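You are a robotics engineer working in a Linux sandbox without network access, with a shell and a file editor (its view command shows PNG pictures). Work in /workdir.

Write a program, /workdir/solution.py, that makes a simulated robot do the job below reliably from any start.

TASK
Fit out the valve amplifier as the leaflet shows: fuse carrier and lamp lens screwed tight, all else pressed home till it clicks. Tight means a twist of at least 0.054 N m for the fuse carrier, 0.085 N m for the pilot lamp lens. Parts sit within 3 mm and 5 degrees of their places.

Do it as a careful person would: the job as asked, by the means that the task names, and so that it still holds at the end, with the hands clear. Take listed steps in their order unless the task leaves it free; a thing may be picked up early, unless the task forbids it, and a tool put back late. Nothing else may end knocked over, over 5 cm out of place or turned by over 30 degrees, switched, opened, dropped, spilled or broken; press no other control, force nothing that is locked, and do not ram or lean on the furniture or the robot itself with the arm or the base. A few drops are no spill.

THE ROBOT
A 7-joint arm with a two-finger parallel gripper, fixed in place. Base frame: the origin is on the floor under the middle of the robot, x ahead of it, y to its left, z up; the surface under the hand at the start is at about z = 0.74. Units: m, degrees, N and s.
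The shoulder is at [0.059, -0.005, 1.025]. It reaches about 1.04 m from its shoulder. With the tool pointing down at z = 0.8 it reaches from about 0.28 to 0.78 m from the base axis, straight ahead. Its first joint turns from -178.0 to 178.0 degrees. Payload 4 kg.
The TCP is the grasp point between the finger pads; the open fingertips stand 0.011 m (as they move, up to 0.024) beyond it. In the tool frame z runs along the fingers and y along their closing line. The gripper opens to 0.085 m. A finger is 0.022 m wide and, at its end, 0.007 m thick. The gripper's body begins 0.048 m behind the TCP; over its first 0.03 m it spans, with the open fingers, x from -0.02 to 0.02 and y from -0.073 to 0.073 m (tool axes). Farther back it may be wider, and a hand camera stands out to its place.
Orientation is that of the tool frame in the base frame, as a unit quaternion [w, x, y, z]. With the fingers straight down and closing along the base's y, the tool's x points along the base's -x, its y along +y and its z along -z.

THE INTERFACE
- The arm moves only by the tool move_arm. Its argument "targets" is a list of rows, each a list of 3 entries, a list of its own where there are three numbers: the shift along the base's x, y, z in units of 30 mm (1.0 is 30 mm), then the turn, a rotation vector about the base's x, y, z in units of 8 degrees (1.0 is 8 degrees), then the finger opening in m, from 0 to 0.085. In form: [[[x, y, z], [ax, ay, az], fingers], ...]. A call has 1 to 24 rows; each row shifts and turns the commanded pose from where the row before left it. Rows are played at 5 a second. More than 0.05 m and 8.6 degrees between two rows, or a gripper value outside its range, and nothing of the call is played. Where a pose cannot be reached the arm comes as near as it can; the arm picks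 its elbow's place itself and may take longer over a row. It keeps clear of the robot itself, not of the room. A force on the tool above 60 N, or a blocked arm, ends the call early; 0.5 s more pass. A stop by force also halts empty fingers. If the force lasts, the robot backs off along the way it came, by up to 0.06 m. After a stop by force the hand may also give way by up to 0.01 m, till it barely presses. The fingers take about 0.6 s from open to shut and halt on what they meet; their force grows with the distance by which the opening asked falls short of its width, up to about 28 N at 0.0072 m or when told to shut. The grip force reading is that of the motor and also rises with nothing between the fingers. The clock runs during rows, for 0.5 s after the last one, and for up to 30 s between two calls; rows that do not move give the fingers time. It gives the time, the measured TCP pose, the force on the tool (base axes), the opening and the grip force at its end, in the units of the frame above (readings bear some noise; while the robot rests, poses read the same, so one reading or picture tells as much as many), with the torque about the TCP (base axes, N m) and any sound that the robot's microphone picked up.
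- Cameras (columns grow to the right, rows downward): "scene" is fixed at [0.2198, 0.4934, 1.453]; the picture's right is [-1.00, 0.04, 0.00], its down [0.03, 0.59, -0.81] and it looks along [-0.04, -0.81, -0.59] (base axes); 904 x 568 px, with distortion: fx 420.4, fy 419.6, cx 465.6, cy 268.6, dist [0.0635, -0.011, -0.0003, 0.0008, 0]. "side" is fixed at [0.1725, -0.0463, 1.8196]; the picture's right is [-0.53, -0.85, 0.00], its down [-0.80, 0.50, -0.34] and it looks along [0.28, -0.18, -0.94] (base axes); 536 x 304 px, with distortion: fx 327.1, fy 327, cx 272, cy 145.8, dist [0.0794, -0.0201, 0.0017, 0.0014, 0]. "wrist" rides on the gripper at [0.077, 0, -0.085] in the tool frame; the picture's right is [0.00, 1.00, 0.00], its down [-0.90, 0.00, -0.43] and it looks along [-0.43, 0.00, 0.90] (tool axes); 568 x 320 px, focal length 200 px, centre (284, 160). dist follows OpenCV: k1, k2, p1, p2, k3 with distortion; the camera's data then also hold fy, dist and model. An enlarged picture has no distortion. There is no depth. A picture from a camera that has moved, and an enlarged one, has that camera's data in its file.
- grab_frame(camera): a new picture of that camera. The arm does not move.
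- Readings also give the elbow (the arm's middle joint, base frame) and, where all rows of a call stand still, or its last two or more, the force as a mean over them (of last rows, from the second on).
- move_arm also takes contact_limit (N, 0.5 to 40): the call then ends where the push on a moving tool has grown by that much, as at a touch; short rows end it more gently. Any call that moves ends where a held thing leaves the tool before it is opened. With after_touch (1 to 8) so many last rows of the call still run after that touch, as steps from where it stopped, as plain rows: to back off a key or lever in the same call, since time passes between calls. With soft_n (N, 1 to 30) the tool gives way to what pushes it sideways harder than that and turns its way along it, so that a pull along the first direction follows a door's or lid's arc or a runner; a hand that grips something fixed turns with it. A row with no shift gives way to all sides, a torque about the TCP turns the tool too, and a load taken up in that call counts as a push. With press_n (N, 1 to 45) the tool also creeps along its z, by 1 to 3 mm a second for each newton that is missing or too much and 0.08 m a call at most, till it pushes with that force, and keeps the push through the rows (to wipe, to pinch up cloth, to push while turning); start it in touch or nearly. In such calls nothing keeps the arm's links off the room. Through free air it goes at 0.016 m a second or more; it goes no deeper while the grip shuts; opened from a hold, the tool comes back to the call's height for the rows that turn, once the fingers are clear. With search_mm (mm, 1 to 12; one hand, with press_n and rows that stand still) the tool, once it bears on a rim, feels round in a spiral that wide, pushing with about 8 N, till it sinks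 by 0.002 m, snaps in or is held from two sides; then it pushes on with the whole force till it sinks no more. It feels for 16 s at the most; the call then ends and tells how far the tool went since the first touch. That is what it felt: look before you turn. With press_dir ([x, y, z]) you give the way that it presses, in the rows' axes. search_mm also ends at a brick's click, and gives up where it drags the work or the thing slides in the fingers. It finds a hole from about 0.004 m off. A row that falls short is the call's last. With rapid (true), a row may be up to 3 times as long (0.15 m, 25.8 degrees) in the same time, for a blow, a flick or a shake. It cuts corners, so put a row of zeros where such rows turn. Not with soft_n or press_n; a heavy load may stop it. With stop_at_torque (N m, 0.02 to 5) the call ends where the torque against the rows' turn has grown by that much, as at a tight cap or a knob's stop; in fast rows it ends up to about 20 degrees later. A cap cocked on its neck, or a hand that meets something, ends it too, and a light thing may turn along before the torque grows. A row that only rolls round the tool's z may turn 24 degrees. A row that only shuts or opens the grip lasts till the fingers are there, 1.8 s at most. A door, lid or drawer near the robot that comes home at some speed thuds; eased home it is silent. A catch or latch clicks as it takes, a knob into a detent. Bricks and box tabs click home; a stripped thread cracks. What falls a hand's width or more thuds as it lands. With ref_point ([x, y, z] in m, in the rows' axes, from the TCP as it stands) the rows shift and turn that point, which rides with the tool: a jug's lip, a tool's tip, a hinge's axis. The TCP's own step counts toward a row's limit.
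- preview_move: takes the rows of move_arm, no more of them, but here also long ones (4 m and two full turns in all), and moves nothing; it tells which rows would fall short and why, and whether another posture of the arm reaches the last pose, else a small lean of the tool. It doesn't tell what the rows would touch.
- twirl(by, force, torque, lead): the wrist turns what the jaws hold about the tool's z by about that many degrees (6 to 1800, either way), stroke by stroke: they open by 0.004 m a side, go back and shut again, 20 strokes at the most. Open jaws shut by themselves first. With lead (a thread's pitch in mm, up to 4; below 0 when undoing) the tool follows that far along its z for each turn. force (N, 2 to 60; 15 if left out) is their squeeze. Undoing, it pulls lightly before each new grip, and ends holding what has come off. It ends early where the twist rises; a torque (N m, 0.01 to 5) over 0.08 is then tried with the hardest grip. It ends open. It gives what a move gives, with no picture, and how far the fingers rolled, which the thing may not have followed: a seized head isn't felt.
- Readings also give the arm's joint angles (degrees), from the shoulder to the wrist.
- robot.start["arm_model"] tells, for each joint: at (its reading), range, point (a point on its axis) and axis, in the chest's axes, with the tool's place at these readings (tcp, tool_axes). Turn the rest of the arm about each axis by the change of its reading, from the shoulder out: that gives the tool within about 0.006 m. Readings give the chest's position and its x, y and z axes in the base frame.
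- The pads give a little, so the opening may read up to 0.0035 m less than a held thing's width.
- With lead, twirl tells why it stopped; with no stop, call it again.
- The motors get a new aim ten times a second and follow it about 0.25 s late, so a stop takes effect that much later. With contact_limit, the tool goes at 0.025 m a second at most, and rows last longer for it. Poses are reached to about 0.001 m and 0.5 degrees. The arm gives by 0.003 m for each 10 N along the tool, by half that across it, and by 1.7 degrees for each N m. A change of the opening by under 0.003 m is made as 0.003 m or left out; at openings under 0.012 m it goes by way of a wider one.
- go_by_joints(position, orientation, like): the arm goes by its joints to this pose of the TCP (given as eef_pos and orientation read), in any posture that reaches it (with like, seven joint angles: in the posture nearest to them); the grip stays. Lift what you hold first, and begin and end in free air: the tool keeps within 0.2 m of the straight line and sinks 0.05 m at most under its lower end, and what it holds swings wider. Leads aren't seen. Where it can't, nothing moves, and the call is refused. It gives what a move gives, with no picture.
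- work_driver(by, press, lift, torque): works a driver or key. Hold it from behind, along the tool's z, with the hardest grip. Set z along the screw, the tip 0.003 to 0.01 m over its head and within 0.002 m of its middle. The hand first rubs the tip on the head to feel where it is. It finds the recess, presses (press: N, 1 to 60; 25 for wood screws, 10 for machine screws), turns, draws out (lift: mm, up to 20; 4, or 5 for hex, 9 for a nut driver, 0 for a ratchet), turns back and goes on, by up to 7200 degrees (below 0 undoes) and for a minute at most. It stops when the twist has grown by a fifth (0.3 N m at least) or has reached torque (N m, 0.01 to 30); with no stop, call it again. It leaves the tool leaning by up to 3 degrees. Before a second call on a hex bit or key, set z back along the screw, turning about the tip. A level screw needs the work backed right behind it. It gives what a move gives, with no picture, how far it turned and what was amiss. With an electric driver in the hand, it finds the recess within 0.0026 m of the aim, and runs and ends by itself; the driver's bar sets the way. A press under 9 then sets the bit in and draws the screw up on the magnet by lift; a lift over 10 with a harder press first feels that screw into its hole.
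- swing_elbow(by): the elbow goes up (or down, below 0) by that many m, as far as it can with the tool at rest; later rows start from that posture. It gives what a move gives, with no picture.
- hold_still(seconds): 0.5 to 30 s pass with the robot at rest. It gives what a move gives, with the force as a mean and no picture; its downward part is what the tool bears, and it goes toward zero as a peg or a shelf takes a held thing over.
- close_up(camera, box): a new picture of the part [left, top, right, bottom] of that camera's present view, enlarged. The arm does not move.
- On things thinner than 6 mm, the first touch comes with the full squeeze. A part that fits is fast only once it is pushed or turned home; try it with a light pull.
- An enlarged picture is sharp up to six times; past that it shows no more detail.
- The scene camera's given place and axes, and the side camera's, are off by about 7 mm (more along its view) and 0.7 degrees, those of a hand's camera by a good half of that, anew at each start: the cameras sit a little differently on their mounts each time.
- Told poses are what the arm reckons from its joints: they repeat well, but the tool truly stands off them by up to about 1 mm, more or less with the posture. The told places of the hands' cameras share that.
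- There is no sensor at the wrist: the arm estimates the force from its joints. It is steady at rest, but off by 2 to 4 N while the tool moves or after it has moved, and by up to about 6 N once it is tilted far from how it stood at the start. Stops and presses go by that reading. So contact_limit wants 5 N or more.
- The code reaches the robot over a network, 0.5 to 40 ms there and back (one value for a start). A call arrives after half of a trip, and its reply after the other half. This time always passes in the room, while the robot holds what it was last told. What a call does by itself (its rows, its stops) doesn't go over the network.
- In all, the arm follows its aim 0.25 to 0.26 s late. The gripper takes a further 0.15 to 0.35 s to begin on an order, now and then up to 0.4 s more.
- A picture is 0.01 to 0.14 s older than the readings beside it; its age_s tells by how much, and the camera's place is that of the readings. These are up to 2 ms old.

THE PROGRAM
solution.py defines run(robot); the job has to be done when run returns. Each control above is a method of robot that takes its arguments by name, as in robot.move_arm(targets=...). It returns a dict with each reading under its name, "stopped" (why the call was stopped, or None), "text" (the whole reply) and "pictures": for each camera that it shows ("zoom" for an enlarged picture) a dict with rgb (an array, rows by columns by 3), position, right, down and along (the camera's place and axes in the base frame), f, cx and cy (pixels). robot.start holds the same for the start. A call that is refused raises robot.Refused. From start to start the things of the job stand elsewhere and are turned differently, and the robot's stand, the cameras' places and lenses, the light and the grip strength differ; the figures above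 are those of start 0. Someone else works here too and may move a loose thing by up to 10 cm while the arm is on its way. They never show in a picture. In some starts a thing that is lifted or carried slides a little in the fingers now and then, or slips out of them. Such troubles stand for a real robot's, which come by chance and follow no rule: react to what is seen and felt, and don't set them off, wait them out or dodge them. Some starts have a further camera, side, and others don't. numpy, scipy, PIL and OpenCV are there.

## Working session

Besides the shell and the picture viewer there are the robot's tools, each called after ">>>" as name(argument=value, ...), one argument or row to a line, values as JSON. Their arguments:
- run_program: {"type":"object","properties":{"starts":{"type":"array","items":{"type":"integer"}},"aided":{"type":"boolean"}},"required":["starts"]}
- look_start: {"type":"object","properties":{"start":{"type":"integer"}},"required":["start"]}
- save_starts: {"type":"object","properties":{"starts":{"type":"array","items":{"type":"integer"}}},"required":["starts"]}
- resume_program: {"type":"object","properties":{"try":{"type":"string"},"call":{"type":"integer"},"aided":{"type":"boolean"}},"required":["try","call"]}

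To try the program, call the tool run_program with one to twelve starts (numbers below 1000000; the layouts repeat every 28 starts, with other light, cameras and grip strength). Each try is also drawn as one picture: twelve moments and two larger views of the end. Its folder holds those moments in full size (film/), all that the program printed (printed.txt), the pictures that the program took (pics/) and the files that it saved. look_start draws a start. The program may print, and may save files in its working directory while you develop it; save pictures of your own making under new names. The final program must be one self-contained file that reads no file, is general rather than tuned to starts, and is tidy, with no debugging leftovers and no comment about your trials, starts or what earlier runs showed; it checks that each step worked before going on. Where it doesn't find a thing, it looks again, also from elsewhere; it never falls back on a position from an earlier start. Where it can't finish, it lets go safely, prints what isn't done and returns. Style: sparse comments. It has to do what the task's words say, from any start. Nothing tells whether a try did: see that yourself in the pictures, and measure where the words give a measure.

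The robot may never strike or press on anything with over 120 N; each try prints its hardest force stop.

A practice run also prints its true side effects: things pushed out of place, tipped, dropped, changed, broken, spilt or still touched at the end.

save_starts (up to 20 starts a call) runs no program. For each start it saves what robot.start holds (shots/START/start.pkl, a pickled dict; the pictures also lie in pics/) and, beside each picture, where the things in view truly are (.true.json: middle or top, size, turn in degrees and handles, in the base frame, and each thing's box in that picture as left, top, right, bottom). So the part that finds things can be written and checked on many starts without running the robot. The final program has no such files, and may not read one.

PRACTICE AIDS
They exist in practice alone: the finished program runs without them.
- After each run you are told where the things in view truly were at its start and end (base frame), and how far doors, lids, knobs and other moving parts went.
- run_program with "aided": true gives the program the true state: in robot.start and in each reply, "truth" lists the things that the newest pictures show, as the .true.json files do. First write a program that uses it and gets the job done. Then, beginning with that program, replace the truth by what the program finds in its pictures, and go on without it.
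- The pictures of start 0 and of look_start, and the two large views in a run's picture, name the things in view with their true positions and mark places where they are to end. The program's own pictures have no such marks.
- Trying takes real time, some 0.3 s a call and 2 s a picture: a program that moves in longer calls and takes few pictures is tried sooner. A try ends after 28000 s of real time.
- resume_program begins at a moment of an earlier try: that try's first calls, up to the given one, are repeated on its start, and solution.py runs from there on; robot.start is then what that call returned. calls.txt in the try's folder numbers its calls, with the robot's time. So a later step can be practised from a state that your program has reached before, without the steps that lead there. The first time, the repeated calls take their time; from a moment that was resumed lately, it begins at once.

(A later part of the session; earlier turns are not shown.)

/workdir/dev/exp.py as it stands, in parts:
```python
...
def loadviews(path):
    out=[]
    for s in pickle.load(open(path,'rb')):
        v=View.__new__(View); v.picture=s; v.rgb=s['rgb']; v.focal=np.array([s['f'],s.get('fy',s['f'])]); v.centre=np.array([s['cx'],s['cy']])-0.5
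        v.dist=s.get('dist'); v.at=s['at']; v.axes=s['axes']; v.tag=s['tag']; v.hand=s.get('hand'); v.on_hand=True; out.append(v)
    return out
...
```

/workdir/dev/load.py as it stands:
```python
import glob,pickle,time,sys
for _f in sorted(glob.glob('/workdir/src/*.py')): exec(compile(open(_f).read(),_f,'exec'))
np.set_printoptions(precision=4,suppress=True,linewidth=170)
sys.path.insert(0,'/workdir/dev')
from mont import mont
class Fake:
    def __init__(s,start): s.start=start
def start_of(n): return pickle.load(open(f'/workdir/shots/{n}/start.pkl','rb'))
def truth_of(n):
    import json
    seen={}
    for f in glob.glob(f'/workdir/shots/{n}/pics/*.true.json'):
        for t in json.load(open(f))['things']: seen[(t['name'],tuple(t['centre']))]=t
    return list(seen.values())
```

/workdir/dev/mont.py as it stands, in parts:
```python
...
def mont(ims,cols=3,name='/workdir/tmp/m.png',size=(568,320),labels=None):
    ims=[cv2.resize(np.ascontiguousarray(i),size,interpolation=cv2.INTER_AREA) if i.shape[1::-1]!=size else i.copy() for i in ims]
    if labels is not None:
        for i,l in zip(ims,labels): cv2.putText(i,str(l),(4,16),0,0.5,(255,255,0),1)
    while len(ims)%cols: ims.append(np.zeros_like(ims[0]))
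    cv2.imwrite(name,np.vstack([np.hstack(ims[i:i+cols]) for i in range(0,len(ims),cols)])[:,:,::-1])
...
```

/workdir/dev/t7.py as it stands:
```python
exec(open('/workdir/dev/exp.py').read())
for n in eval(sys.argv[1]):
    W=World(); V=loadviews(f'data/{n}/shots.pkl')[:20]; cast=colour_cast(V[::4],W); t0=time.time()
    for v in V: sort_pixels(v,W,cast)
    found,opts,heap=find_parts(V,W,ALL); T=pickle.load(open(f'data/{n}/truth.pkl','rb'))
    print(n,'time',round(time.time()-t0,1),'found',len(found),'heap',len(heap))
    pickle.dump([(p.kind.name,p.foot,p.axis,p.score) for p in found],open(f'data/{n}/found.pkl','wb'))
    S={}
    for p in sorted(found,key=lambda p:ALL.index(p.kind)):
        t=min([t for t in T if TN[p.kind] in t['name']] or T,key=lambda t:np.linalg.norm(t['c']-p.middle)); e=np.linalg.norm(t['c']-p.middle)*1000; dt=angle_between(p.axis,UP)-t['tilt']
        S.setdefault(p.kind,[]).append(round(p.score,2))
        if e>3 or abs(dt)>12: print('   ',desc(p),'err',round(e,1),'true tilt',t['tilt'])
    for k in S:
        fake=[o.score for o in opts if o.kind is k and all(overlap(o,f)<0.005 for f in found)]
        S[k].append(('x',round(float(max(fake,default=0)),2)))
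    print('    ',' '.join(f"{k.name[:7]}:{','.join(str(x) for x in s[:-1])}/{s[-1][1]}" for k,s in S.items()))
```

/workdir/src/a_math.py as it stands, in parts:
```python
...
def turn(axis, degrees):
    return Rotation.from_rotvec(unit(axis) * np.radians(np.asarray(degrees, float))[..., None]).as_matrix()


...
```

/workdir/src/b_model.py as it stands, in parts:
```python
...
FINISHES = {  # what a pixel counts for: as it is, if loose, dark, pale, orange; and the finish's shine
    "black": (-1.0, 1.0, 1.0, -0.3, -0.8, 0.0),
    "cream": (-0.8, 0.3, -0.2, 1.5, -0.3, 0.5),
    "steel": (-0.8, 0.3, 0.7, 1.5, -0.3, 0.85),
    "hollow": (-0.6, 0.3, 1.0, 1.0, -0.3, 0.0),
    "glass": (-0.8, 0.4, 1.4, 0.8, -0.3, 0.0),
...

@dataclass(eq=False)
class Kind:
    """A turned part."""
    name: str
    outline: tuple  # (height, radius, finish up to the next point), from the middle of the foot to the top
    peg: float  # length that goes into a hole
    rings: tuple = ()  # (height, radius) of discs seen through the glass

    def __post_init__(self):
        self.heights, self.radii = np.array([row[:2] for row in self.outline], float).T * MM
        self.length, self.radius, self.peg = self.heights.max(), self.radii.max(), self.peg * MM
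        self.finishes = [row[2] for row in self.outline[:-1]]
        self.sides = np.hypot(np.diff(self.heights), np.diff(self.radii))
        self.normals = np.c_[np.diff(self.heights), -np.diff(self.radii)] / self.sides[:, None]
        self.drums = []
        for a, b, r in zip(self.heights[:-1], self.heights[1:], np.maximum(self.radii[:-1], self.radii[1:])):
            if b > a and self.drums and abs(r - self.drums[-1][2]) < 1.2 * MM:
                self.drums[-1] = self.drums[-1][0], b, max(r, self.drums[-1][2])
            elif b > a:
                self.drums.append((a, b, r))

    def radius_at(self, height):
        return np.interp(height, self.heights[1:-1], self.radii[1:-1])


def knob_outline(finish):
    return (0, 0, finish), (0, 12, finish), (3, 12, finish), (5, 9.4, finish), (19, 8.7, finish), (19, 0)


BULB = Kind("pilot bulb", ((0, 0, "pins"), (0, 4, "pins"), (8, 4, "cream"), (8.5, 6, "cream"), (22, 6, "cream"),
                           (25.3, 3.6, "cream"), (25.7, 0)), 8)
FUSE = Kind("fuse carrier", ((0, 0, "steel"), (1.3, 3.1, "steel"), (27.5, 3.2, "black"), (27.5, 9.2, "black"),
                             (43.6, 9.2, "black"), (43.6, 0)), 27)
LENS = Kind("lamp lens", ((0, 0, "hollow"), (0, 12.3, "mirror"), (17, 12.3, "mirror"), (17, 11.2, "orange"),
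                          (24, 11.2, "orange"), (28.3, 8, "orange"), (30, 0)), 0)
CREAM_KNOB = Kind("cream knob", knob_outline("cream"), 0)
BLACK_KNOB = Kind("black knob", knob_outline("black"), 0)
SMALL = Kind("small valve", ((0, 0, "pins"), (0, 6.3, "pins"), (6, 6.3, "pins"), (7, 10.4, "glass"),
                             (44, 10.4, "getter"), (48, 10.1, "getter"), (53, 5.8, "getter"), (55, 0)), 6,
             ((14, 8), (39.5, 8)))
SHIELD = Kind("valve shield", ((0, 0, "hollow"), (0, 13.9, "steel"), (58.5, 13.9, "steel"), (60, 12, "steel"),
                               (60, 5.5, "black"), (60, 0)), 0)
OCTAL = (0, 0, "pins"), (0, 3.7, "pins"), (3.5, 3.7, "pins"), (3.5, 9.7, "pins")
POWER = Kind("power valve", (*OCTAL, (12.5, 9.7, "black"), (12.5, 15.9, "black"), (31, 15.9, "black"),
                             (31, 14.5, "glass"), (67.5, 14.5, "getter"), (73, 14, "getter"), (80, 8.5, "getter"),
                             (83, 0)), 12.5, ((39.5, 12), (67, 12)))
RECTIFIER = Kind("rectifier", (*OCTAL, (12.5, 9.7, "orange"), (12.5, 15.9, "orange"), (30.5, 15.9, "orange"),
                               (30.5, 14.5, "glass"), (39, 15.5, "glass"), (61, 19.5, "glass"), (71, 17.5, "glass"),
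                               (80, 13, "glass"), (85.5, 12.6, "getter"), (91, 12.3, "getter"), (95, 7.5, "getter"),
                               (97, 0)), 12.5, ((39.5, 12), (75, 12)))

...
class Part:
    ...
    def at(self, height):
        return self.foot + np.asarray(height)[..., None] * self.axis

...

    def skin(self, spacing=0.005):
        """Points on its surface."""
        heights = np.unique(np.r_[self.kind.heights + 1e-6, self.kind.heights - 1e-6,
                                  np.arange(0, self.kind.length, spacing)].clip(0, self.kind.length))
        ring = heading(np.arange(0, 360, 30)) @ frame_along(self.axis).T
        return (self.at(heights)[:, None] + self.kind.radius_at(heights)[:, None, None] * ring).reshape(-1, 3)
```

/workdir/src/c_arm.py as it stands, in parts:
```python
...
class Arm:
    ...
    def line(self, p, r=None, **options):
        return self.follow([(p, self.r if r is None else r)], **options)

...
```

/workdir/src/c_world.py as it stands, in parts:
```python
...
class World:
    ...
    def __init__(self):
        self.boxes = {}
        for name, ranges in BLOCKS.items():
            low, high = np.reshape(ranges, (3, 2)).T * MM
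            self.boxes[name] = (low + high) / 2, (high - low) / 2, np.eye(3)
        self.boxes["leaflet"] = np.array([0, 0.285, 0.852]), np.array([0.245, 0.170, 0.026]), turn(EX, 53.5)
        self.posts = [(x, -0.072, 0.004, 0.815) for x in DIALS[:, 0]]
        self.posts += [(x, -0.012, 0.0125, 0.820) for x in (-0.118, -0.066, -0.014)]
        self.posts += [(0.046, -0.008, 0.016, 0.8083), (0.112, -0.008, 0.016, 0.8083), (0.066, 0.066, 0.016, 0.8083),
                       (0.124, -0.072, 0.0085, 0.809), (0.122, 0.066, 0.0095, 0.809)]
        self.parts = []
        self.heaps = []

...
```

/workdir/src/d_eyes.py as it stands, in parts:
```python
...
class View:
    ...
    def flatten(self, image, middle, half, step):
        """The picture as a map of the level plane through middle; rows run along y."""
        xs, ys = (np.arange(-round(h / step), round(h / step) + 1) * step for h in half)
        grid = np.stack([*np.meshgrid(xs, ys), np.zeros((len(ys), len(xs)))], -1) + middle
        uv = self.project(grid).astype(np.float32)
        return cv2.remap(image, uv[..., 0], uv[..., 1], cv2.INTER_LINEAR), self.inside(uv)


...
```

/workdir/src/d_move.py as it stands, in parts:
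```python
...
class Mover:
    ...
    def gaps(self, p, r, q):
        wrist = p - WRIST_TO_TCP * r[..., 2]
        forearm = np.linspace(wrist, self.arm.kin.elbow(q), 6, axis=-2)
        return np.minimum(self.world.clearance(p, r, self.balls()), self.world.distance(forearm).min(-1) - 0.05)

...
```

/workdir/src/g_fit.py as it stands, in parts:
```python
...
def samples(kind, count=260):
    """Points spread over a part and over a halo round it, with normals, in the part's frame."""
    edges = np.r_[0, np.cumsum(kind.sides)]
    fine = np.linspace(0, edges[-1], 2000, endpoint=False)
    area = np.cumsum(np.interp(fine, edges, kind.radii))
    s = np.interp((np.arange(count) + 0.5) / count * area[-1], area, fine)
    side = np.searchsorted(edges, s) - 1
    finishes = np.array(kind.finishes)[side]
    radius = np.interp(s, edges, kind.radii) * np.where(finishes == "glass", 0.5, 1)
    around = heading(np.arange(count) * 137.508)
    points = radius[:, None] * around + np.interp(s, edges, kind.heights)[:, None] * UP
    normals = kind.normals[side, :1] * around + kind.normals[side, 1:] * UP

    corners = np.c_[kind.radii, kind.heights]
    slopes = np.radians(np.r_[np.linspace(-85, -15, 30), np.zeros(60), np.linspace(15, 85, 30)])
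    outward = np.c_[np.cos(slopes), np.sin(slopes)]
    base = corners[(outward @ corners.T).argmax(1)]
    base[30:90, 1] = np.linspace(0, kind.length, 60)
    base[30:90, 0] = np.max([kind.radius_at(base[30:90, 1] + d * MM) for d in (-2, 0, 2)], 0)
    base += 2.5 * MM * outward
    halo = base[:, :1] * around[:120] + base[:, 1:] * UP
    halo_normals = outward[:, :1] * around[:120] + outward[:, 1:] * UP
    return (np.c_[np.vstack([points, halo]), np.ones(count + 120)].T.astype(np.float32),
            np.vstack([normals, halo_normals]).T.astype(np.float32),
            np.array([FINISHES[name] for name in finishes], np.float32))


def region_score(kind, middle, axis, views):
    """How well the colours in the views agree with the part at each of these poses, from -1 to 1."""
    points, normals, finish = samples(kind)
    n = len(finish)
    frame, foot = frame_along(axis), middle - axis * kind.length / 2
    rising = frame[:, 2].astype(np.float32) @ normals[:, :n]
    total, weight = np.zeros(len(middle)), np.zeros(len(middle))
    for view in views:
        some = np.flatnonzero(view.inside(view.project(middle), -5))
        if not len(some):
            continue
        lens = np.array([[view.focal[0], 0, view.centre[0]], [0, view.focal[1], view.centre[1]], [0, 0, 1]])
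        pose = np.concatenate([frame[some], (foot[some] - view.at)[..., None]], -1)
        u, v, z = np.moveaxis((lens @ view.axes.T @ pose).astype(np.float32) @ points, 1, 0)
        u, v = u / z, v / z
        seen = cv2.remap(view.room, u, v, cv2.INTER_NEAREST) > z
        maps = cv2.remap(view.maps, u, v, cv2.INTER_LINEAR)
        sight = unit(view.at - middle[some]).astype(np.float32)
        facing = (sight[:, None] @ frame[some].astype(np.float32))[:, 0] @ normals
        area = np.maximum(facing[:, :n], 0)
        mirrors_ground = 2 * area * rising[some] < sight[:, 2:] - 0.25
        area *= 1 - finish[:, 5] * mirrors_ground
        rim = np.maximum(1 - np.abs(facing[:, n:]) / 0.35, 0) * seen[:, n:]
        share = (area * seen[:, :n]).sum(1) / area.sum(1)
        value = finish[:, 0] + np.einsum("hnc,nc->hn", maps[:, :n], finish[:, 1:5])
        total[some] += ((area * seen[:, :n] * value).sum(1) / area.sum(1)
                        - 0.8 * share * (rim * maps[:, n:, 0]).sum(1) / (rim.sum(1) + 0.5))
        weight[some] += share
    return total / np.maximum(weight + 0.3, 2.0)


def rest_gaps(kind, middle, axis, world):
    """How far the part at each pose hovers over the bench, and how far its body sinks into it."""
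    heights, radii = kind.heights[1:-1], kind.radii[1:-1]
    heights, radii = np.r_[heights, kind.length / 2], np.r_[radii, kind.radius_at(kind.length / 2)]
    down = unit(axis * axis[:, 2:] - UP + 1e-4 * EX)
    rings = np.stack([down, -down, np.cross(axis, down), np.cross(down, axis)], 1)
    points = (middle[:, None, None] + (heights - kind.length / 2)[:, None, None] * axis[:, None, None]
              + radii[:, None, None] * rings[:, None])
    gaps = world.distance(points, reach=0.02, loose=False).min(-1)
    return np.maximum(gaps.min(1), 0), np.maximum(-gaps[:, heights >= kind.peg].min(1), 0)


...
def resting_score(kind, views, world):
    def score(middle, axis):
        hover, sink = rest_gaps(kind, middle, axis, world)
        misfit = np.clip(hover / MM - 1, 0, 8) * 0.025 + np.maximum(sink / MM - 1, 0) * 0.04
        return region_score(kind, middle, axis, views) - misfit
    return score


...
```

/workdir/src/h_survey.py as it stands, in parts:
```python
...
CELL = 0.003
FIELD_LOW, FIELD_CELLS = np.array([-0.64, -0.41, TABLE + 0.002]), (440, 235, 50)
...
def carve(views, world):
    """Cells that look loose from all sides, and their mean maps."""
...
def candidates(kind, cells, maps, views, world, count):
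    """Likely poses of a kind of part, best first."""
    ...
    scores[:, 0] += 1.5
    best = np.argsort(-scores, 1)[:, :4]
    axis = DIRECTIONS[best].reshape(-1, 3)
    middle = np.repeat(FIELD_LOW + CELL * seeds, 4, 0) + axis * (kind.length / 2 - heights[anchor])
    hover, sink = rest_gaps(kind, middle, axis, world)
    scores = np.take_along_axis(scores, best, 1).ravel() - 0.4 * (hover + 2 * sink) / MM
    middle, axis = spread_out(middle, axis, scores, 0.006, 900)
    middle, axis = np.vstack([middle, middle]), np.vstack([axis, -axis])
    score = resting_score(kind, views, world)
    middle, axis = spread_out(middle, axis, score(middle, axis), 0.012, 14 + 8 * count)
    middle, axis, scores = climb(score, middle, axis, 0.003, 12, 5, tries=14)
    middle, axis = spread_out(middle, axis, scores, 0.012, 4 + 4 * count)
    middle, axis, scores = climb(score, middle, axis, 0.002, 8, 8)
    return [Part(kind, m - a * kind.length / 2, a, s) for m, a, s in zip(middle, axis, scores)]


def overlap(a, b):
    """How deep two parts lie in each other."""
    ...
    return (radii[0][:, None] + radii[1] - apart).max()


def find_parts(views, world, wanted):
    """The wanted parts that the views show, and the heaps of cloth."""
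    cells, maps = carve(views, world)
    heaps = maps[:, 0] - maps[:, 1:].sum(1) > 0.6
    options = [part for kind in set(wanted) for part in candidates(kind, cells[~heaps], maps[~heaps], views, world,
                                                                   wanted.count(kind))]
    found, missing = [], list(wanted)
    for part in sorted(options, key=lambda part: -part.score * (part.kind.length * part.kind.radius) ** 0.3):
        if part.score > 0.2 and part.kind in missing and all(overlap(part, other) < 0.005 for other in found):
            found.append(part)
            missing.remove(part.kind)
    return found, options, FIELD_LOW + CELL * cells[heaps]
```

```bash
cd /workdir; cat > dev/t8.py <<'E'
exec(open('/workdir/dev/exp.py').read())
ims=[];lab=[]
for n in (0,1,2,4,6,8,9,10,12,13):
    V=loadviews(f'data/{n}/shots.pkl'); a=V[18].flatten(V[18].rgb,np.array([-0.25,0.2,0.742]),(0.15,0.1),0.001)[0][::-1]; b=V[2].flatten(V[2].rgb,np.array([0.25,0.2,0.742]),(0.15,0.1),0.001)[0][::-1]
    f=np.hstack([a,b]).copy()
    for x in list(range(0,301,50))+list(range(301,602,50)): cv2.line(f,(x,0),(x,200),(255,255,0),1)
    for y in range(0,201,50): cv2.line(f,(0,y),(601,y),(255,255,0),1)
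    ims.append(f); lab.append(n)
mont(ims,2,size=(602,201),labels=lab)
E
python3 dev/t8.py
```

```text
(no output)
```

View /workdir/tmp/m.png

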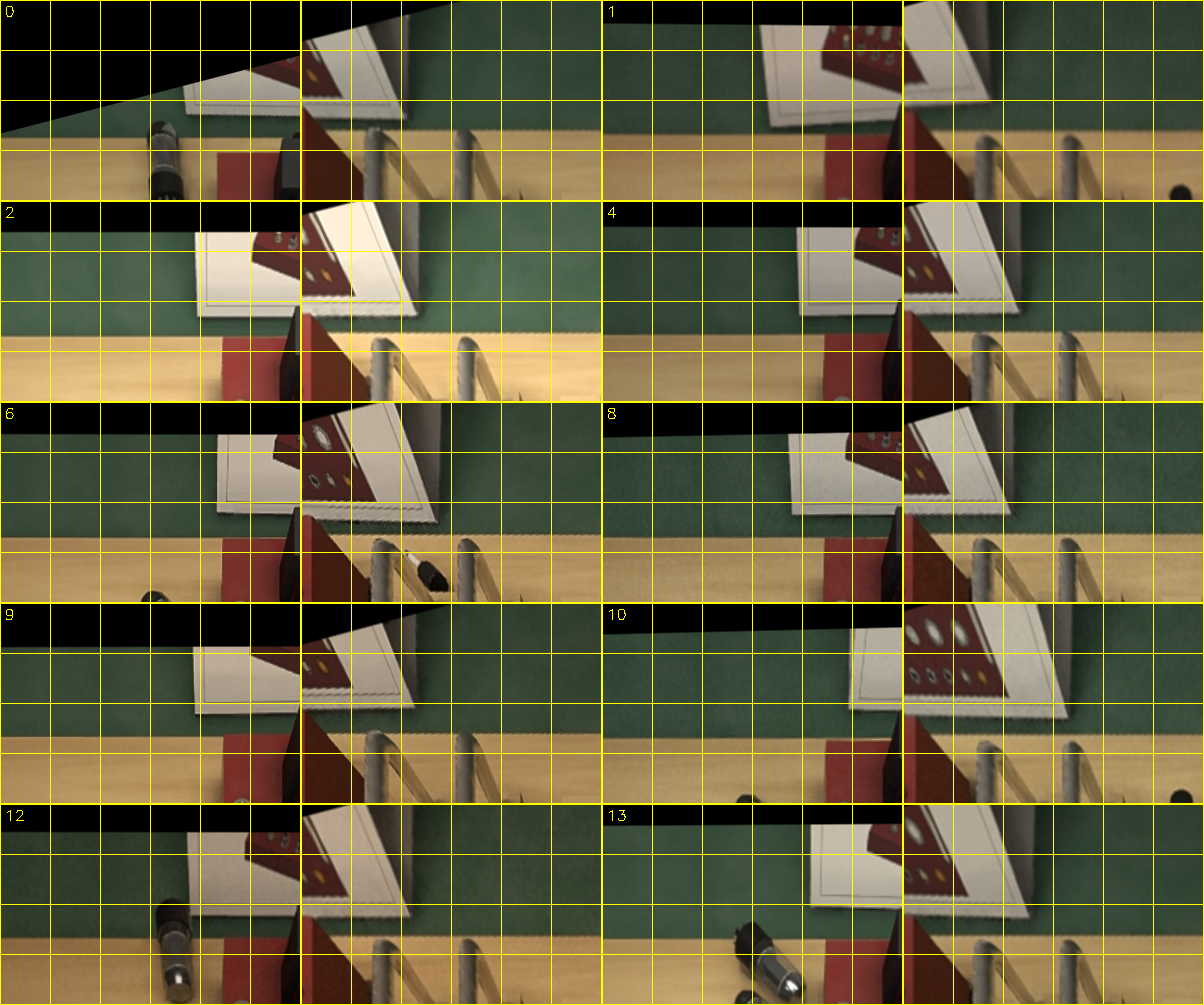

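```bash
cd /workdir; python3 - <<'E'
s=open('src/c_world.py').read()
s=s.replace('np.array([0, 0.285, 0.852]), np.array([0.245, 0.170, 0.026]), turn(EX, 53.5)','np.array([0.015, 0.348, 0.810]), np.array([0.28, 0.175, 0.1]), turn(EX, 53.5)')
open('src/c_world.py','w').write(s)
s=open('src/b_model.py').read()
s=s.replace('''    peg: float  # length that goes into a hole
''','''    peg: float  # length that goes into a hole
    mark: str  # the finish that tells it from others
''')
s=s.replace("(25.7, 0)), 8)",'(25.7, 0)), 8, "cream")').replace("(43.6, 0)), 27)",'(43.6, 0)), 27, "black")').replace("(30, 0)), 0)",'(30, 0)), 0, "orange")')
s=s.replace('knob_outline("cream"), 0)','knob_outline("cream"), 0, "cream")').replace('knob_outline("black"), 0)','knob_outline("black"), 0, "black")')
s=s.replace("(55, 0)), 6,",'(55, 0)), 6,\n             "getter",').replace('"getter",\n             ((14','"getter", ((14').replace("(60, 0)), 0)",'(60, 0)), 0, "steel")').replace("(83, 0)), 12.5,",'(83, 0)), 12.5, "black",').replace("(97, 0)), 12.5,",'(97, 0)), 12.5, "orange",')
s=s.replace('''@dataclass(eq=False)
class Part''','''HOLDERS = [(BULB, np.array([0.385, -0.015, 0.775])), (FUSE, np.array([0.385, 0.045, 0.756]))]
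HOLDERS += [(kind, np.array([x, y, z])) for x in (-0.258, -0.324, -0.390)
            for kind, y, z in ((SMALL, -0.064, 0.762), (POWER, 0.006, 0.7555), (RECTIFIER, 0.006, 0.7555))]


@dataclass(eq=False)
class Part''')
open('src/b_model.py','w').write(s)
s=open('src/g_fit.py').read()
s=s.replace('''np.array([FINISHES[name] for name in finishes], np.float32))''','''np.array([FINISHES[name] for name in finishes], np.float32), finishes == kind.mark)''')
s=s.replace("points, normals, finish = samples(kind)","points, normals, finish, marked = samples(kind)")
s=s.replace("total, weight = np.zeros(len(middle)), np.zeros(len(middle))","total, weight, mark, mark_weight = np.zeros((4, len(middle)))")
a=s.index("        share = (area * seen"); b=s.index("def rest_gaps")
s=s[:a]+'''        area *= seen[:, :n] / (area.sum(1, keepdims=True) + 1e-6)
        value = area * (finish[:, 0] + np.einsum("hnc,nc->hn", maps[:, :n], finish[:, 1:5]))
        share = area.sum(1)
        total[some] += value.sum(1) - 0.8 * share * (rim * maps[:, n:, 0]).sum(1) / (rim.sum(1) + 0.5)
        weight[some] += np.sqrt(share)
        mark[some] += value @ marked
        mark_weight[some] += area @ marked
    return 0.7 * total / np.maximum(weight + 0.3, 2.0) + 0.3 * mark / (mark_weight + 0.4 * marked.mean())


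'''+s[b:]
s=s.replace('''    return np.maximum(gaps.min(1), 0), np.maximum(-gaps[:, heights >= kind.peg].min(1), 0)''','''    foot, lowest = middle - axis * kind.length / 2, gaps.min(1)
    for holder_kind, hole in HOLDERS:
        if holder_kind is kind:
            held = (np.linalg.norm(foot[:, :2] - hole[:2], axis=1) < 0.005) & (axis[:, 2] > 0.95)
            lowest[held] = foot[held, 2] - hole[2]
    return np.maximum(lowest, 0), np.maximum(-lowest, 0)''').replace("and how far its body sinks","and how far it sinks")
open('src/g_fit.py','w').write(s)
s=open('src/h_survey.py').read()
s=s.replace('''    score = resting_score(kind, views, world)
''','''    holes = np.reshape([hole + UP * kind.length / 2 for other, hole in HOLDERS if other is kind], (-1, 3))
    middle, axis = np.vstack([middle, holes]), np.vstack([axis, np.tile(UP, (len(holes), 1))])
    score = resting_score(kind, views, world)
''')
a=s.index("def find_parts")
s=s[:a]+'''def find_parts(views, world, wanted):
    """The wanted parts that the views show, and the heaps of cloth."""
    cells, maps = carve(views, world)
    cloth = maps[:, 0] - maps[:, 1:].sum(1) > 0.6
    heaps, cells, maps = FIELD_LOW + CELL * cells[cloth], cells[~cloth], maps[~cloth]
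    found, missing, options = [], list(wanted), []
    for kinds in ((RECTIFIER, POWER, SHIELD), (SMALL, LENS), (FUSE, BULB, CREAM_KNOB, BLACK_KNOB)):
        free = ~np.any([part.holds(FIELD_LOW + CELL * cells, 0.003) for part in found] or [cells[:, 0] < 0], 0)
        parts = [part for kind in kinds if kind in wanted
                 for part in candidates(kind, cells[free], maps[free], views, world, wanted.count(kind))]
        options += parts
        for part in sorted(parts, key=lambda part: -part.score):
            if part.score > 0.25 and part.kind in missing and all(overlap(part, other) < 0.005 for other in found):
                found.append(part)
                missing.remove(part.kind)
    return found, options, heaps


'''
open('src/h_survey.py','w').write(s)
s=open('src/b_model.py').read()
s=s.replace('''    def skin(self''','''    def holds(self, points, slack):
        along = (points - self.foot) @ self.axis
        across = np.linalg.norm(points - self.at(along), axis=-1)
        return (across < self.kind.radius_at(along) + slack) & (np.abs(2 * along - self.kind.length) < self.kind.length + 2 * slack)

    def skin(self''')
open('src/b_model.py','w').write(s)
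E
python3 -m cProfile -s tottime dev/t7.py "(0,)" | head -30; python3 dev/t7.py "(1,2,4,6,8,9,10,12,13)"
```

```text
0 time 28.5 found 16 heap 152885
    fuse carrie [430.1  -3.8 756.4] az    3 tilt 111.2 sc 0.50 err 3.2 true tilt 111
    cream knob  [ 228.9 -186.9  750.3] az -150 tilt   0.5 sc 0.74 err 58.3 true tilt 0
     fuse ca:0.5/0.0 lamp le:0.47/0.0 cream k:0.74,0.74/0.0 black k:0.31,0.28,0.27/0.0 small v:0.58,0.52,0.51/0.0 valve s:0.84,0.78,0.57/0.0 rectifi:0.48/0.0 power v:0.53,0.52/0.0
         1038715 function calls (1020977 primitive calls) in 29.765 seconds

   Ordered by: internal time

   ncalls  tottime  percall  cumtime  percall filename:lineno(function)
       27    8.980    0.333   12.609    0.467 h_survey.py:47(spread_out)
    25386    3.849    0.000    3.849    0.000 {method 'reduce' of 'numpy.ufunc' objects}
      136    3.800    0.028    5.761    0.042 c_world.py:43(distance)
      126    2.001    0.016    4.836    0.038 g_fit.py:32(region_score)
     3050    1.943    0.001    1.943    0.001 {built-in method numpy._core._multiarray_umath.c_einsum}
     2810    1.665    0.001    1.665    0.001 {remap}
        9    1.460    0.162   25.425    2.825 h_survey.py:57(candidates)
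        1    0.678    0.678    1.933    1.933 h_survey.py:16(carve)
    10950    0.627    0.000    3.707    0.000 _linalg.py:2623(norm)
     1000    0.542    0.001    0.542    0.001 {warpPerspective}
      135    0.502    0.004    6.390    0.047 g_fit.py:65(rest_gaps)
       25    0.416    0.017    0.626    0.025 f_colour.py:12(backdrop)
     2560    0.253    0.000    0.253    0.000 d_eyes.py:22(project)
       45    0.219    0.005    0.237    0.005 d_eyes.py:34(rays)
     1670    0.211    0.000    0.211    0.000 {split}
       20    0.171    0.009    1.001    0.050 f_colour.py:52(sort_pixels)
    14190    0.104    0.000    0.104    0.000 {method 'astype' of 'numpy.ndarray' objects}
    91/88    0.086    0.001    0.090    0.001 {built-in method _imp.create_dynamic}
     3291    0.083    0.000    0.083    0.000 {method 'nonzero' of 'numpy.ndarray' objects}
      506    0.078    0.000    0.078    0.000 {built-in method marshal.loads}
      320    0.073    0.000    0.103    0.000 f_colour.py:8(step_up)
1 time 32.6 found 13 heap 165377
    fuse carrie [ 382.5 -215.4  760.8] az  177 tilt 179.8 sc 0.40 err 261.7 true tilt 0
    cream knob  [454.7 -85.1 751.2] az   10 tilt   5.5 sc 0.70 err 148.0 true tilt 0
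    small valve [ 276.5 -192.   749.9] az  175 tilt  88.6 sc 0.56 err 549.9 true tilt 0
    valve shiel [-387.8 -137.6  785.3] az  117 tilt  12.3 sc 0.37 err 5.9 true tilt 0
     fuse ca:0.4/0.0 lamp le:0.32/-0.12 cream k:0.7,0.69/0.0 small v:0.56,0.52,0.39/0.38 valve s:0.79,0.79,0.37/0.0 rectifi:0.45/0.0 power v:0.69,0.5/0.0
2 time 28.5 found 14 heap 179399
    pilot bulb  [ 210.4 -131.4  766.9] az   98 tilt  43.6 sc 0.63 err 211.2 true tilt 0
    cream knob  [320.1 -78.2 763.3] az   45 tilt   2.3 sc 0.55 err 117.9 true tilt 0
    valve shiel [-263.6 -131.7  785.4] az  -16 tilt  12.8 sc 0.44 err 5.6 true tilt 0
     pilot b:0.63/0.59 fuse ca:0.45/0.38 cream k:0.55/0.0 black k:0.3,0.27/0.23 small v:0.67,0.6,0.59/0.18 valve s:0.86,0.83,0.44/0.28 rectifi:0.43/-0.02 power v:0.58,0.33/0.0
4 time 33.6 found 14 heap 169668
    pilot bulb  [ 214.5 -122.   766.7] az   73 tilt  46.5 sc 0.59 err 202.5 true tilt 0
    fuse carrie [ 247.7 -184.9  761. ] az  171 tilt 179.4 sc 0.55 err 355.7 true tilt 90
    cream knob  [ 159.4 -181.6  749.9] az   45 tilt   4.5 sc 0.68 err 84.7 true tilt 0
     pilot b:0.59/0.57 fuse ca:0.55/0.44 lamp le:0.6/0.0 cream k:0.68/0.0 black k:0.41/0.0 small v:0.67,0.6,0.57/0.39 valve s:0.83,0.82,0.82/0.0 rectifi:0.49/0.0 power v:0.61,0.51/0.0
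6 time 28.5 found 14 heap 177759
    fuse carrie [ 183.1 -219.6  761.5] az   36 tilt 174.6 sc 0.53 err 333.5 true tilt 90
    valve shiel [-322.4 -127.4  785. ] az -106 tilt  10.8 sc 0.43 err 4.5 true tilt 0
     fuse ca:0.53/0.4 lamp le:0.47/0.0 cream k:0.79,0.71/0.0 black k:0.36/0.19 small v:0.69,0.58,0.51/0.26 valve s:0.84,0.79,0.43/0.0 rectifi:0.53/-0.04 power v:0.61,0.53/0.0
8 time 27.3 found 13 heap 171203
    fuse carrie [ 239.6 -193.7  761.7] az  126 tilt 175.1 sc 0.50 err 351.0 true tilt 90
    cream knob  [ 191.8 -179.5  751.8] az  -75 tilt  96.1 sc 0.63 err 47.6 true tilt 0
    black knob  [ 323.1 -167.6  754.1] az  -91 tilt  60.4 sc 0.57 err 2.8 true tilt 43
    power valve [-390.7    6.7  797.9] az  -73 tilt   3.8 sc 0.31 err 3.2 true tilt 0
     fuse ca:0.5/0.38 lamp le:0.6/0.0 cream k:0.78,0.63/0.0 black k:0.57/0.0 small v:0.59,0.52,0.47/0.4 valve s:0.83,0.79,0.77/0.0 rectifi:0.5/-0.05 power v:0.31/0.16
9 time 26.4 found 15 heap 152091
    cream knob  [ 289.3 -186.4  749.8] az   84 tilt   0.8 sc 0.71 err 94.9 true tilt 0
    black knob  [-256.     5.3  781.6] az  -69 tilt  86.2 sc 0.35 err 462.0 true tilt 0
    power valve [-392.     6.7  808.7] az  -94 tilt   7.4 sc 0.29 err 12.2 true tilt 0
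     fuse ca:0.51/0.0 lamp le:0.59/0.0 cream k:0.76,0.71/0.0 black k:0.41,0.37,0.35/0.0 small v:0.61,0.53,0.51/0.38 valve s:0.84,0.8,0.78/0.0 rectifi:0.53/-0.12 power v:0.29/0.0
10 time 25.3 found 15 heap 166748
    fuse carrie [ 263.  -170.9  761.1] az   23 tilt 177.9 sc 0.53 err 247.6 true tilt 0
    lamp lens   [ 449.9 -149.4  756.7] az   17 tilt  11.6 sc 0.52 err 3.6 true tilt 0
    rectifier   [-324.4    6.1  805. ] az  -42 tilt   2.3 sc 0.48 err 3.4 true tilt 0
    power valve [-201.3  -18.   793. ] az  -17 tilt  21.6 sc 0.45 err 4.1 true tilt 30
     pilot b:0.57/0.0 fuse ca:0.53/0.29 lamp le:0.52/0.0 cream k:0.7/0.0 black k:0.34,0.27/0.0 small v:0.62,0.58,0.55/0.0 valve s:0.85,0.83,0.46/0.0 rectifi:0.48/0.0 power v:0.59,0.45/0.0
12 time 29.0 found 15 heap 167189
    fuse carrie [ 315.5 -207.5  761. ] az   81 tilt 178.5 sc 0.54 err 273.3 true tilt 90
    lamp lens   [ 380.6 -183.7  753.1] az  -96 tilt  98.3 sc 0.36 err 3.5 true tilt 90
    cream knob  [ 224.2 -175.2  750.3] az   53 tilt   1.3 sc 0.68 err 73.6 true tilt 0
    black knob  [-218.6  156.5  754.1] az   23 tilt  86.2 sc 0.47 err 492.3 true tilt 0
    small valve [-256.9  -64.6  789.7] az -149 tilt   2.5 sc 0.43 err 3.1 true tilt 0
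    valve shiel [-256.8 -135.3  784.6] az  118 tilt   6.9 sc 0.41 err 4.2 true tilt 0
    power valve [-387.6    1.   805.9] az  173 tilt 177.6 sc 0.25 err 10.9 true tilt 0
     fuse ca:0.54/0.45 lamp le:0.36/-0.08 cream k:0.76,0.68/0.0 black k:0.47,0.37/0.0 small v:0.55,0.46,0.43/0.41 valve s:0.84,0.84,0.41/0.0 rectifi:0.56/0.0 power v:0.58,0.25/0.0
13 time 27.3 found 12 heap 179746
    pilot bulb  [ 159.6 -137.8  766.2] az   72 tilt  41.8 sc 0.64 err 257.0 true tilt 0
     pilot b:0.64/0.0 fuse ca:0.32/0.31 cream k:0.8/0.0 small v:0.51,0.44,0.36/0.29 valve s:0.78,0.73,0.71/0.0 rectifi:0.52/0.0 power v:0.58,0.53/0.0
```

```bash
cd /workdir; ls; ls src dev; wc -l src/*.py dev/*.py; cat src/a_math.py src/b_model.py
```

```text
data
dev
pics
runs
shots
solution.py
src
start0
tmp
dev:
__pycache__
ba0.py
cal0.pkl
cal1.pkl
cal10.pkl
cal12.pkl
cal13.pkl
cal2.pkl
cal4.pkl
cal6.pkl
cal8.pkl
cal9.pkl
exp.py
lib0.py
load.py
meas.py
meas2.py
mont.py
t1.py
t2.py
t3.py
t4.py
t5.py
t6.py
t7.py
t8.py
t_cal.py
t_cov.py
t_ik.py
t_lay.py

src:
a_math.py
b_model.py
c_arm.py
c_world.py
d_eyes.py
d_move.py
e_calib.py
f_colour.py
g_fit.py
h_survey.py
   69 src/a_math.py
  123 src/b_model.py
  139 src/c_arm.py
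   76 src/c_world.py
  122 src/d_eyes.py
   78 src/d_move.py
  152 src/e_calib.py
   77 src/f_colour.py
  200 src/g_fit.py
  116 src/h_survey.py
   59 dev/ba0.py
   67 dev/exp.py
   64 dev/lib0.py
   14 dev/load.py
   35 dev/meas.py
   22 dev/meas2.py
   10 dev/mont.py
   11 dev/t1.py
   33 dev/t2.py
    9 dev/t3.py
   10 dev/t4.py
   36 dev/t5.py
    8 dev/t6.py
   16 dev/t7.py
    9 dev/t8.py
   20 dev/t_cal.py
   35 dev/t_cov.py
    8 dev/t_ik.py
   25 dev/t_lay.py
 1643 total
"""Fits out the valve amplifier in the order of its leaflet.

Everything is planned in the bench frame: origin on the floor under the middle of the chassis,
x to the right along its front, y toward the leaflet, z up. Lengths are in metres.
"""
import functools
import itertools
from dataclasses import dataclass, field

import cv2
import numpy as np
from scipy import ndimage
from scipy.optimize import least_squares
from scipy.spatial.transform import Rotation

MM = 0.001
EX, EY, UP = np.eye(3)


class Trouble(Exception):
    """A step did not work out."""


def unit(v):
    v = np.asarray(v, float)
    return v / np.maximum(np.linalg.norm(v, axis=-1, keepdims=True), 1e-12)


def turn(axis, degrees):
    return Rotation.from_rotvec(unit(axis) * np.radians(np.asarray(degrees, float))[..., None]).as_matrix()


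def rotvec(matrix):
    return np.degrees(Rotation.from_matrix(matrix).as_rotvec())


def heading(degrees):
    a = np.radians(degrees)
    return np.stack([np.cos(a), np.sin(a), np.zeros_like(a)], -1)


def bearing(v):
    return np.degrees(np.arctan2(v[..., 1], v[..., 0]))


def angle_between(a, b):
    return np.degrees(np.arccos(np.clip((unit(a) * unit(b)).sum(-1), -1, 1)))


def wrap(degrees):
    return (degrees + 180) % 360 - 180


def hand_axes(azimuth, lean=0.0):
    """Tool axes with the camera toward azimuth and the fingers leaning that way from straight down."""
    return turn(UP, azimuth) @ turn(EY, -np.asarray(lean, float)) @ np.diag([1.0, -1.0, -1.0])


def frame_along(axis):
    """Axes whose z is the given one."""
    a = unit(np.cross(axis, [0.31, 0.55, 0.775]))
    return np.stack([a, np.cross(axis, a), axis], -1)


def slant(azimuth, tilt):
    tilt = np.radians(tilt)
    return heading(azimuth) * np.sin(tilt)[..., None] + UP * np.cos(tilt)[..., None]


# ---------------------------------------------------------------- the kit, in millimetres where whole

TABLE, BOARD, DECK = 0.740, 0.754, 0.804
DECK_HALF = (0.180, 0.105)
DIALS = np.array([[x, -0.072, DECK] for x in (-0.115, -0.067, -0.019, 0.029, 0.077)])

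BLOCKS = {  # x, y and z ranges
    "table": (-665, 720, -420, 385, 690, 740),
    "board": (-428, 428, -154, 154, 730, 754),
    "chassis": (-180, 180, -105, 105, 750, 804),
    "rack": (-418, -230, -83, 33, 750, 768),
    "handle block": (233, 327, -43, 83, 750, 767),
    "bulb block": (368, 402, -33, 63, 750, 783),
    "big core": (-55, 23, 50, 91, 800, 863),
    "big bells": (-48, 16, 32, 106, 800, 856),
    "small core": (-146, -75, 50, 91, 800, 851),
    "small bells": (-138, -82, 36, 104, 800, 846),
    "wall": (-1500, 1500, 385, 600, 0, 2000),
    "shelf": (-1200, -675, -600, 400, 0, 2000),
}


FINISHES = {  # what a pixel counts for: as it is, if loose, dark, pale, orange; and the finish's shine
    "black": (-1.0, 1.0, 1.0, -0.3, -0.8, 0.0),
    "cream": (-0.8, 0.3, -0.2, 1.5, -0.3, 0.5),
    "steel": (-0.8, 0.3, 0.7, 1.5, -0.3, 0.85),
    "hollow": (-0.6, 0.3, 1.0, 1.0, -0.3, 0.0),
    "glass": (-0.8, 0.4, 1.4, 0.8, -0.3, 0.0),
    "getter": (-0.9, 0.5, 1.4, 0.8, -0.3, 0.4),
    "pins": (-0.2, 0.0, 0.6, 0.8, 0.3, 0.0),
    "mirror": (-0.4, 0.3, 0.6, 0.8, -0.2, 1.0),
    "orange": (-1.0, 0.6, -0.3, 0.0, 1.8, 0.0),
}


@dataclass(eq=False)
class Kind:
    """A turned part."""
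    name: str
    outline: tuple  # (height, radius, finish up to the next point), from the middle of the foot to the top
    peg: float  # length that goes into a hole
    mark: str  # the finish that tells it from others
    rings: tuple = ()  # (height, radius) of discs seen through the glass

    def __post_init__(self):
        self.heights, self.radii = np.array([row[:2] for row in self.outline], float).T * MM
        self.length, self.radius, self.peg = self.heights.max(), self.radii.max(), self.peg * MM
        self.finishes = [row[2] for row in self.outline[:-1]]
        self.sides = np.hypot(np.diff(self.heights), np.diff(self.radii))
        self.normals = np.c_[np.diff(self.heights), -np.diff(self.radii)] / self.sides[:, None]
        self.drums = []
        for a, b, r in zip(self.heights[:-1], self.heights[1:], np.maximum(self.radii[:-1], self.radii[1:])):
            if b > a and self.drums and abs(r - self.drums[-1][2]) < 1.2 * MM:
                self.drums[-1] = self.drums[-1][0], b, max(r, self.drums[-1][2])
            elif b > a:
                self.drums.append((a, b, r))

    def radius_at(self, height):
        return np.interp(height, self.heights[1:-1], self.radii[1:-1])


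def knob_outline(finish):
    return (0, 0, finish), (0, 12, finish), (3, 12, finish), (5, 9.4, finish), (19, 8.7, finish), (19, 0)


BULB = Kind("pilot bulb", ((0, 0, "pins"), (0, 4, "pins"), (8, 4, "cream"), (8.5, 6, "cream"), (22, 6, "cream"),
                           (25.3, 3.6, "cream"), (25.7, 0)), 8, "cream")
FUSE = Kind("fuse carrier", ((0, 0, "steel"), (1.3, 3.1, "steel"), (27.5, 3.2, "black"), (27.5, 9.2, "black"),
                             (43.6, 9.2, "black"), (43.6, 0)), 27, "black")
LENS = Kind("lamp lens", ((0, 0, "hollow"), (0, 12.3, "mirror"), (17, 12.3, "mirror"), (17, 11.2, "orange"),
                          (24, 11.2, "orange"), (28.3, 8, "orange"), (30, 0)), 0, "orange")
CREAM_KNOB = Kind("cream knob", knob_outline("cream"), 0, "cream")
BLACK_KNOB = Kind("black knob", knob_outline("black"), 0, "black")
SMALL = Kind("small valve", ((0, 0, "pins"), (0, 6.3, "pins"), (6, 6.3, "pins"), (7, 10.4, "glass"),
                             (44, 10.4, "getter"), (48, 10.1, "getter"), (53, 5.8, "getter"), (55, 0)), 6,
             "getter", ((14, 8), (39.5, 8)))
SHIELD = Kind("valve shield", ((0, 0, "hollow"), (0, 13.9, "steel"), (58.5, 13.9, "steel"), (60, 12, "steel"),
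                               (60, 5.5, "black"), (60, 0)), 0, "steel")
OCTAL = (0, 0, "pins"), (0, 3.7, "pins"), (3.5, 3.7, "pins"), (3.5, 9.7, "pins")
POWER = Kind("power valve", (*OCTAL, (12.5, 9.7, "black"), (12.5, 15.9, "black"), (31, 15.9, "black"),
                             (31, 14.5, "glass"), (67.5, 14.5, "getter"), (73, 14, "getter"), (80, 8.5, "getter"),
                             (83, 0)), 12.5, "black", ((39.5, 12), (67, 12)))
RECTIFIER = Kind("rectifier", (*OCTAL, (12.5, 9.7, "orange"), (12.5, 15.9, "orange"), (30.5, 15.9, "orange"),
                               (30.5, 14.5, "glass"), (39, 15.5, "glass"), (61, 19.5, "glass"), (71, 17.5, "glass"),
                               (80, 13, "glass"), (85.5, 12.6, "getter"), (91, 12.3, "getter"), (95, 7.5, "getter"),
                               (97, 0)), 12.5, "orange", ((39.5, 12), (75, 12)))


HOLDERS = [(BULB, np.array([0.385, -0.015, 0.775])), (FUSE, np.array([0.385, 0.045, 0.756]))]
HOLDERS += [(kind, np.array([x, y, z])) for x in (-0.258, -0.324, -0.390)
            for kind, y, z in ((SMALL, -0.064, 0.762), (POWER, 0.006, 0.7555), (RECTIFIER, 0.006, 0.7555))]


@dataclass(eq=False)
class Part:
    kind: Kind
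    foot: np.ndarray
    axis: np.ndarray
    score: float = 0.0

    def at(self, height):
        return self.foot + np.asarray(height)[..., None] * self.axis

    @property
    def middle(self):
        return self.at(self.kind.length / 2)

    def drums(self):
        return [(self.at((a + b) / 2), self.axis, (b - a) / 2, radius) for a, b, radius in self.kind.drums]

    def holds(self, points, slack):
        along = (points - self.foot) @ self.axis
        across = np.linalg.norm(points - self.at(along), axis=-1)
        return (across < self.kind.radius_at(along) + slack) & (np.abs(2 * along - self.kind.length) < self.kind.length + 2 * slack)

    def skin(self, spacing=0.005):
        """Points on its surface."""
        heights = np.unique(np.r_[self.kind.heights + 1e-6, self.kind.heights - 1e-6,
                                  np.arange(0, self.kind.length, spacing)].clip(0, self.kind.length))
        ring = heading(np.arange(0, 360, 30)) @ frame_along(self.axis).T
        return (self.at(heights)[:, None] + self.kind.radius_at(heights)[:, None, None] * ring).reshape(-1, 3)
```

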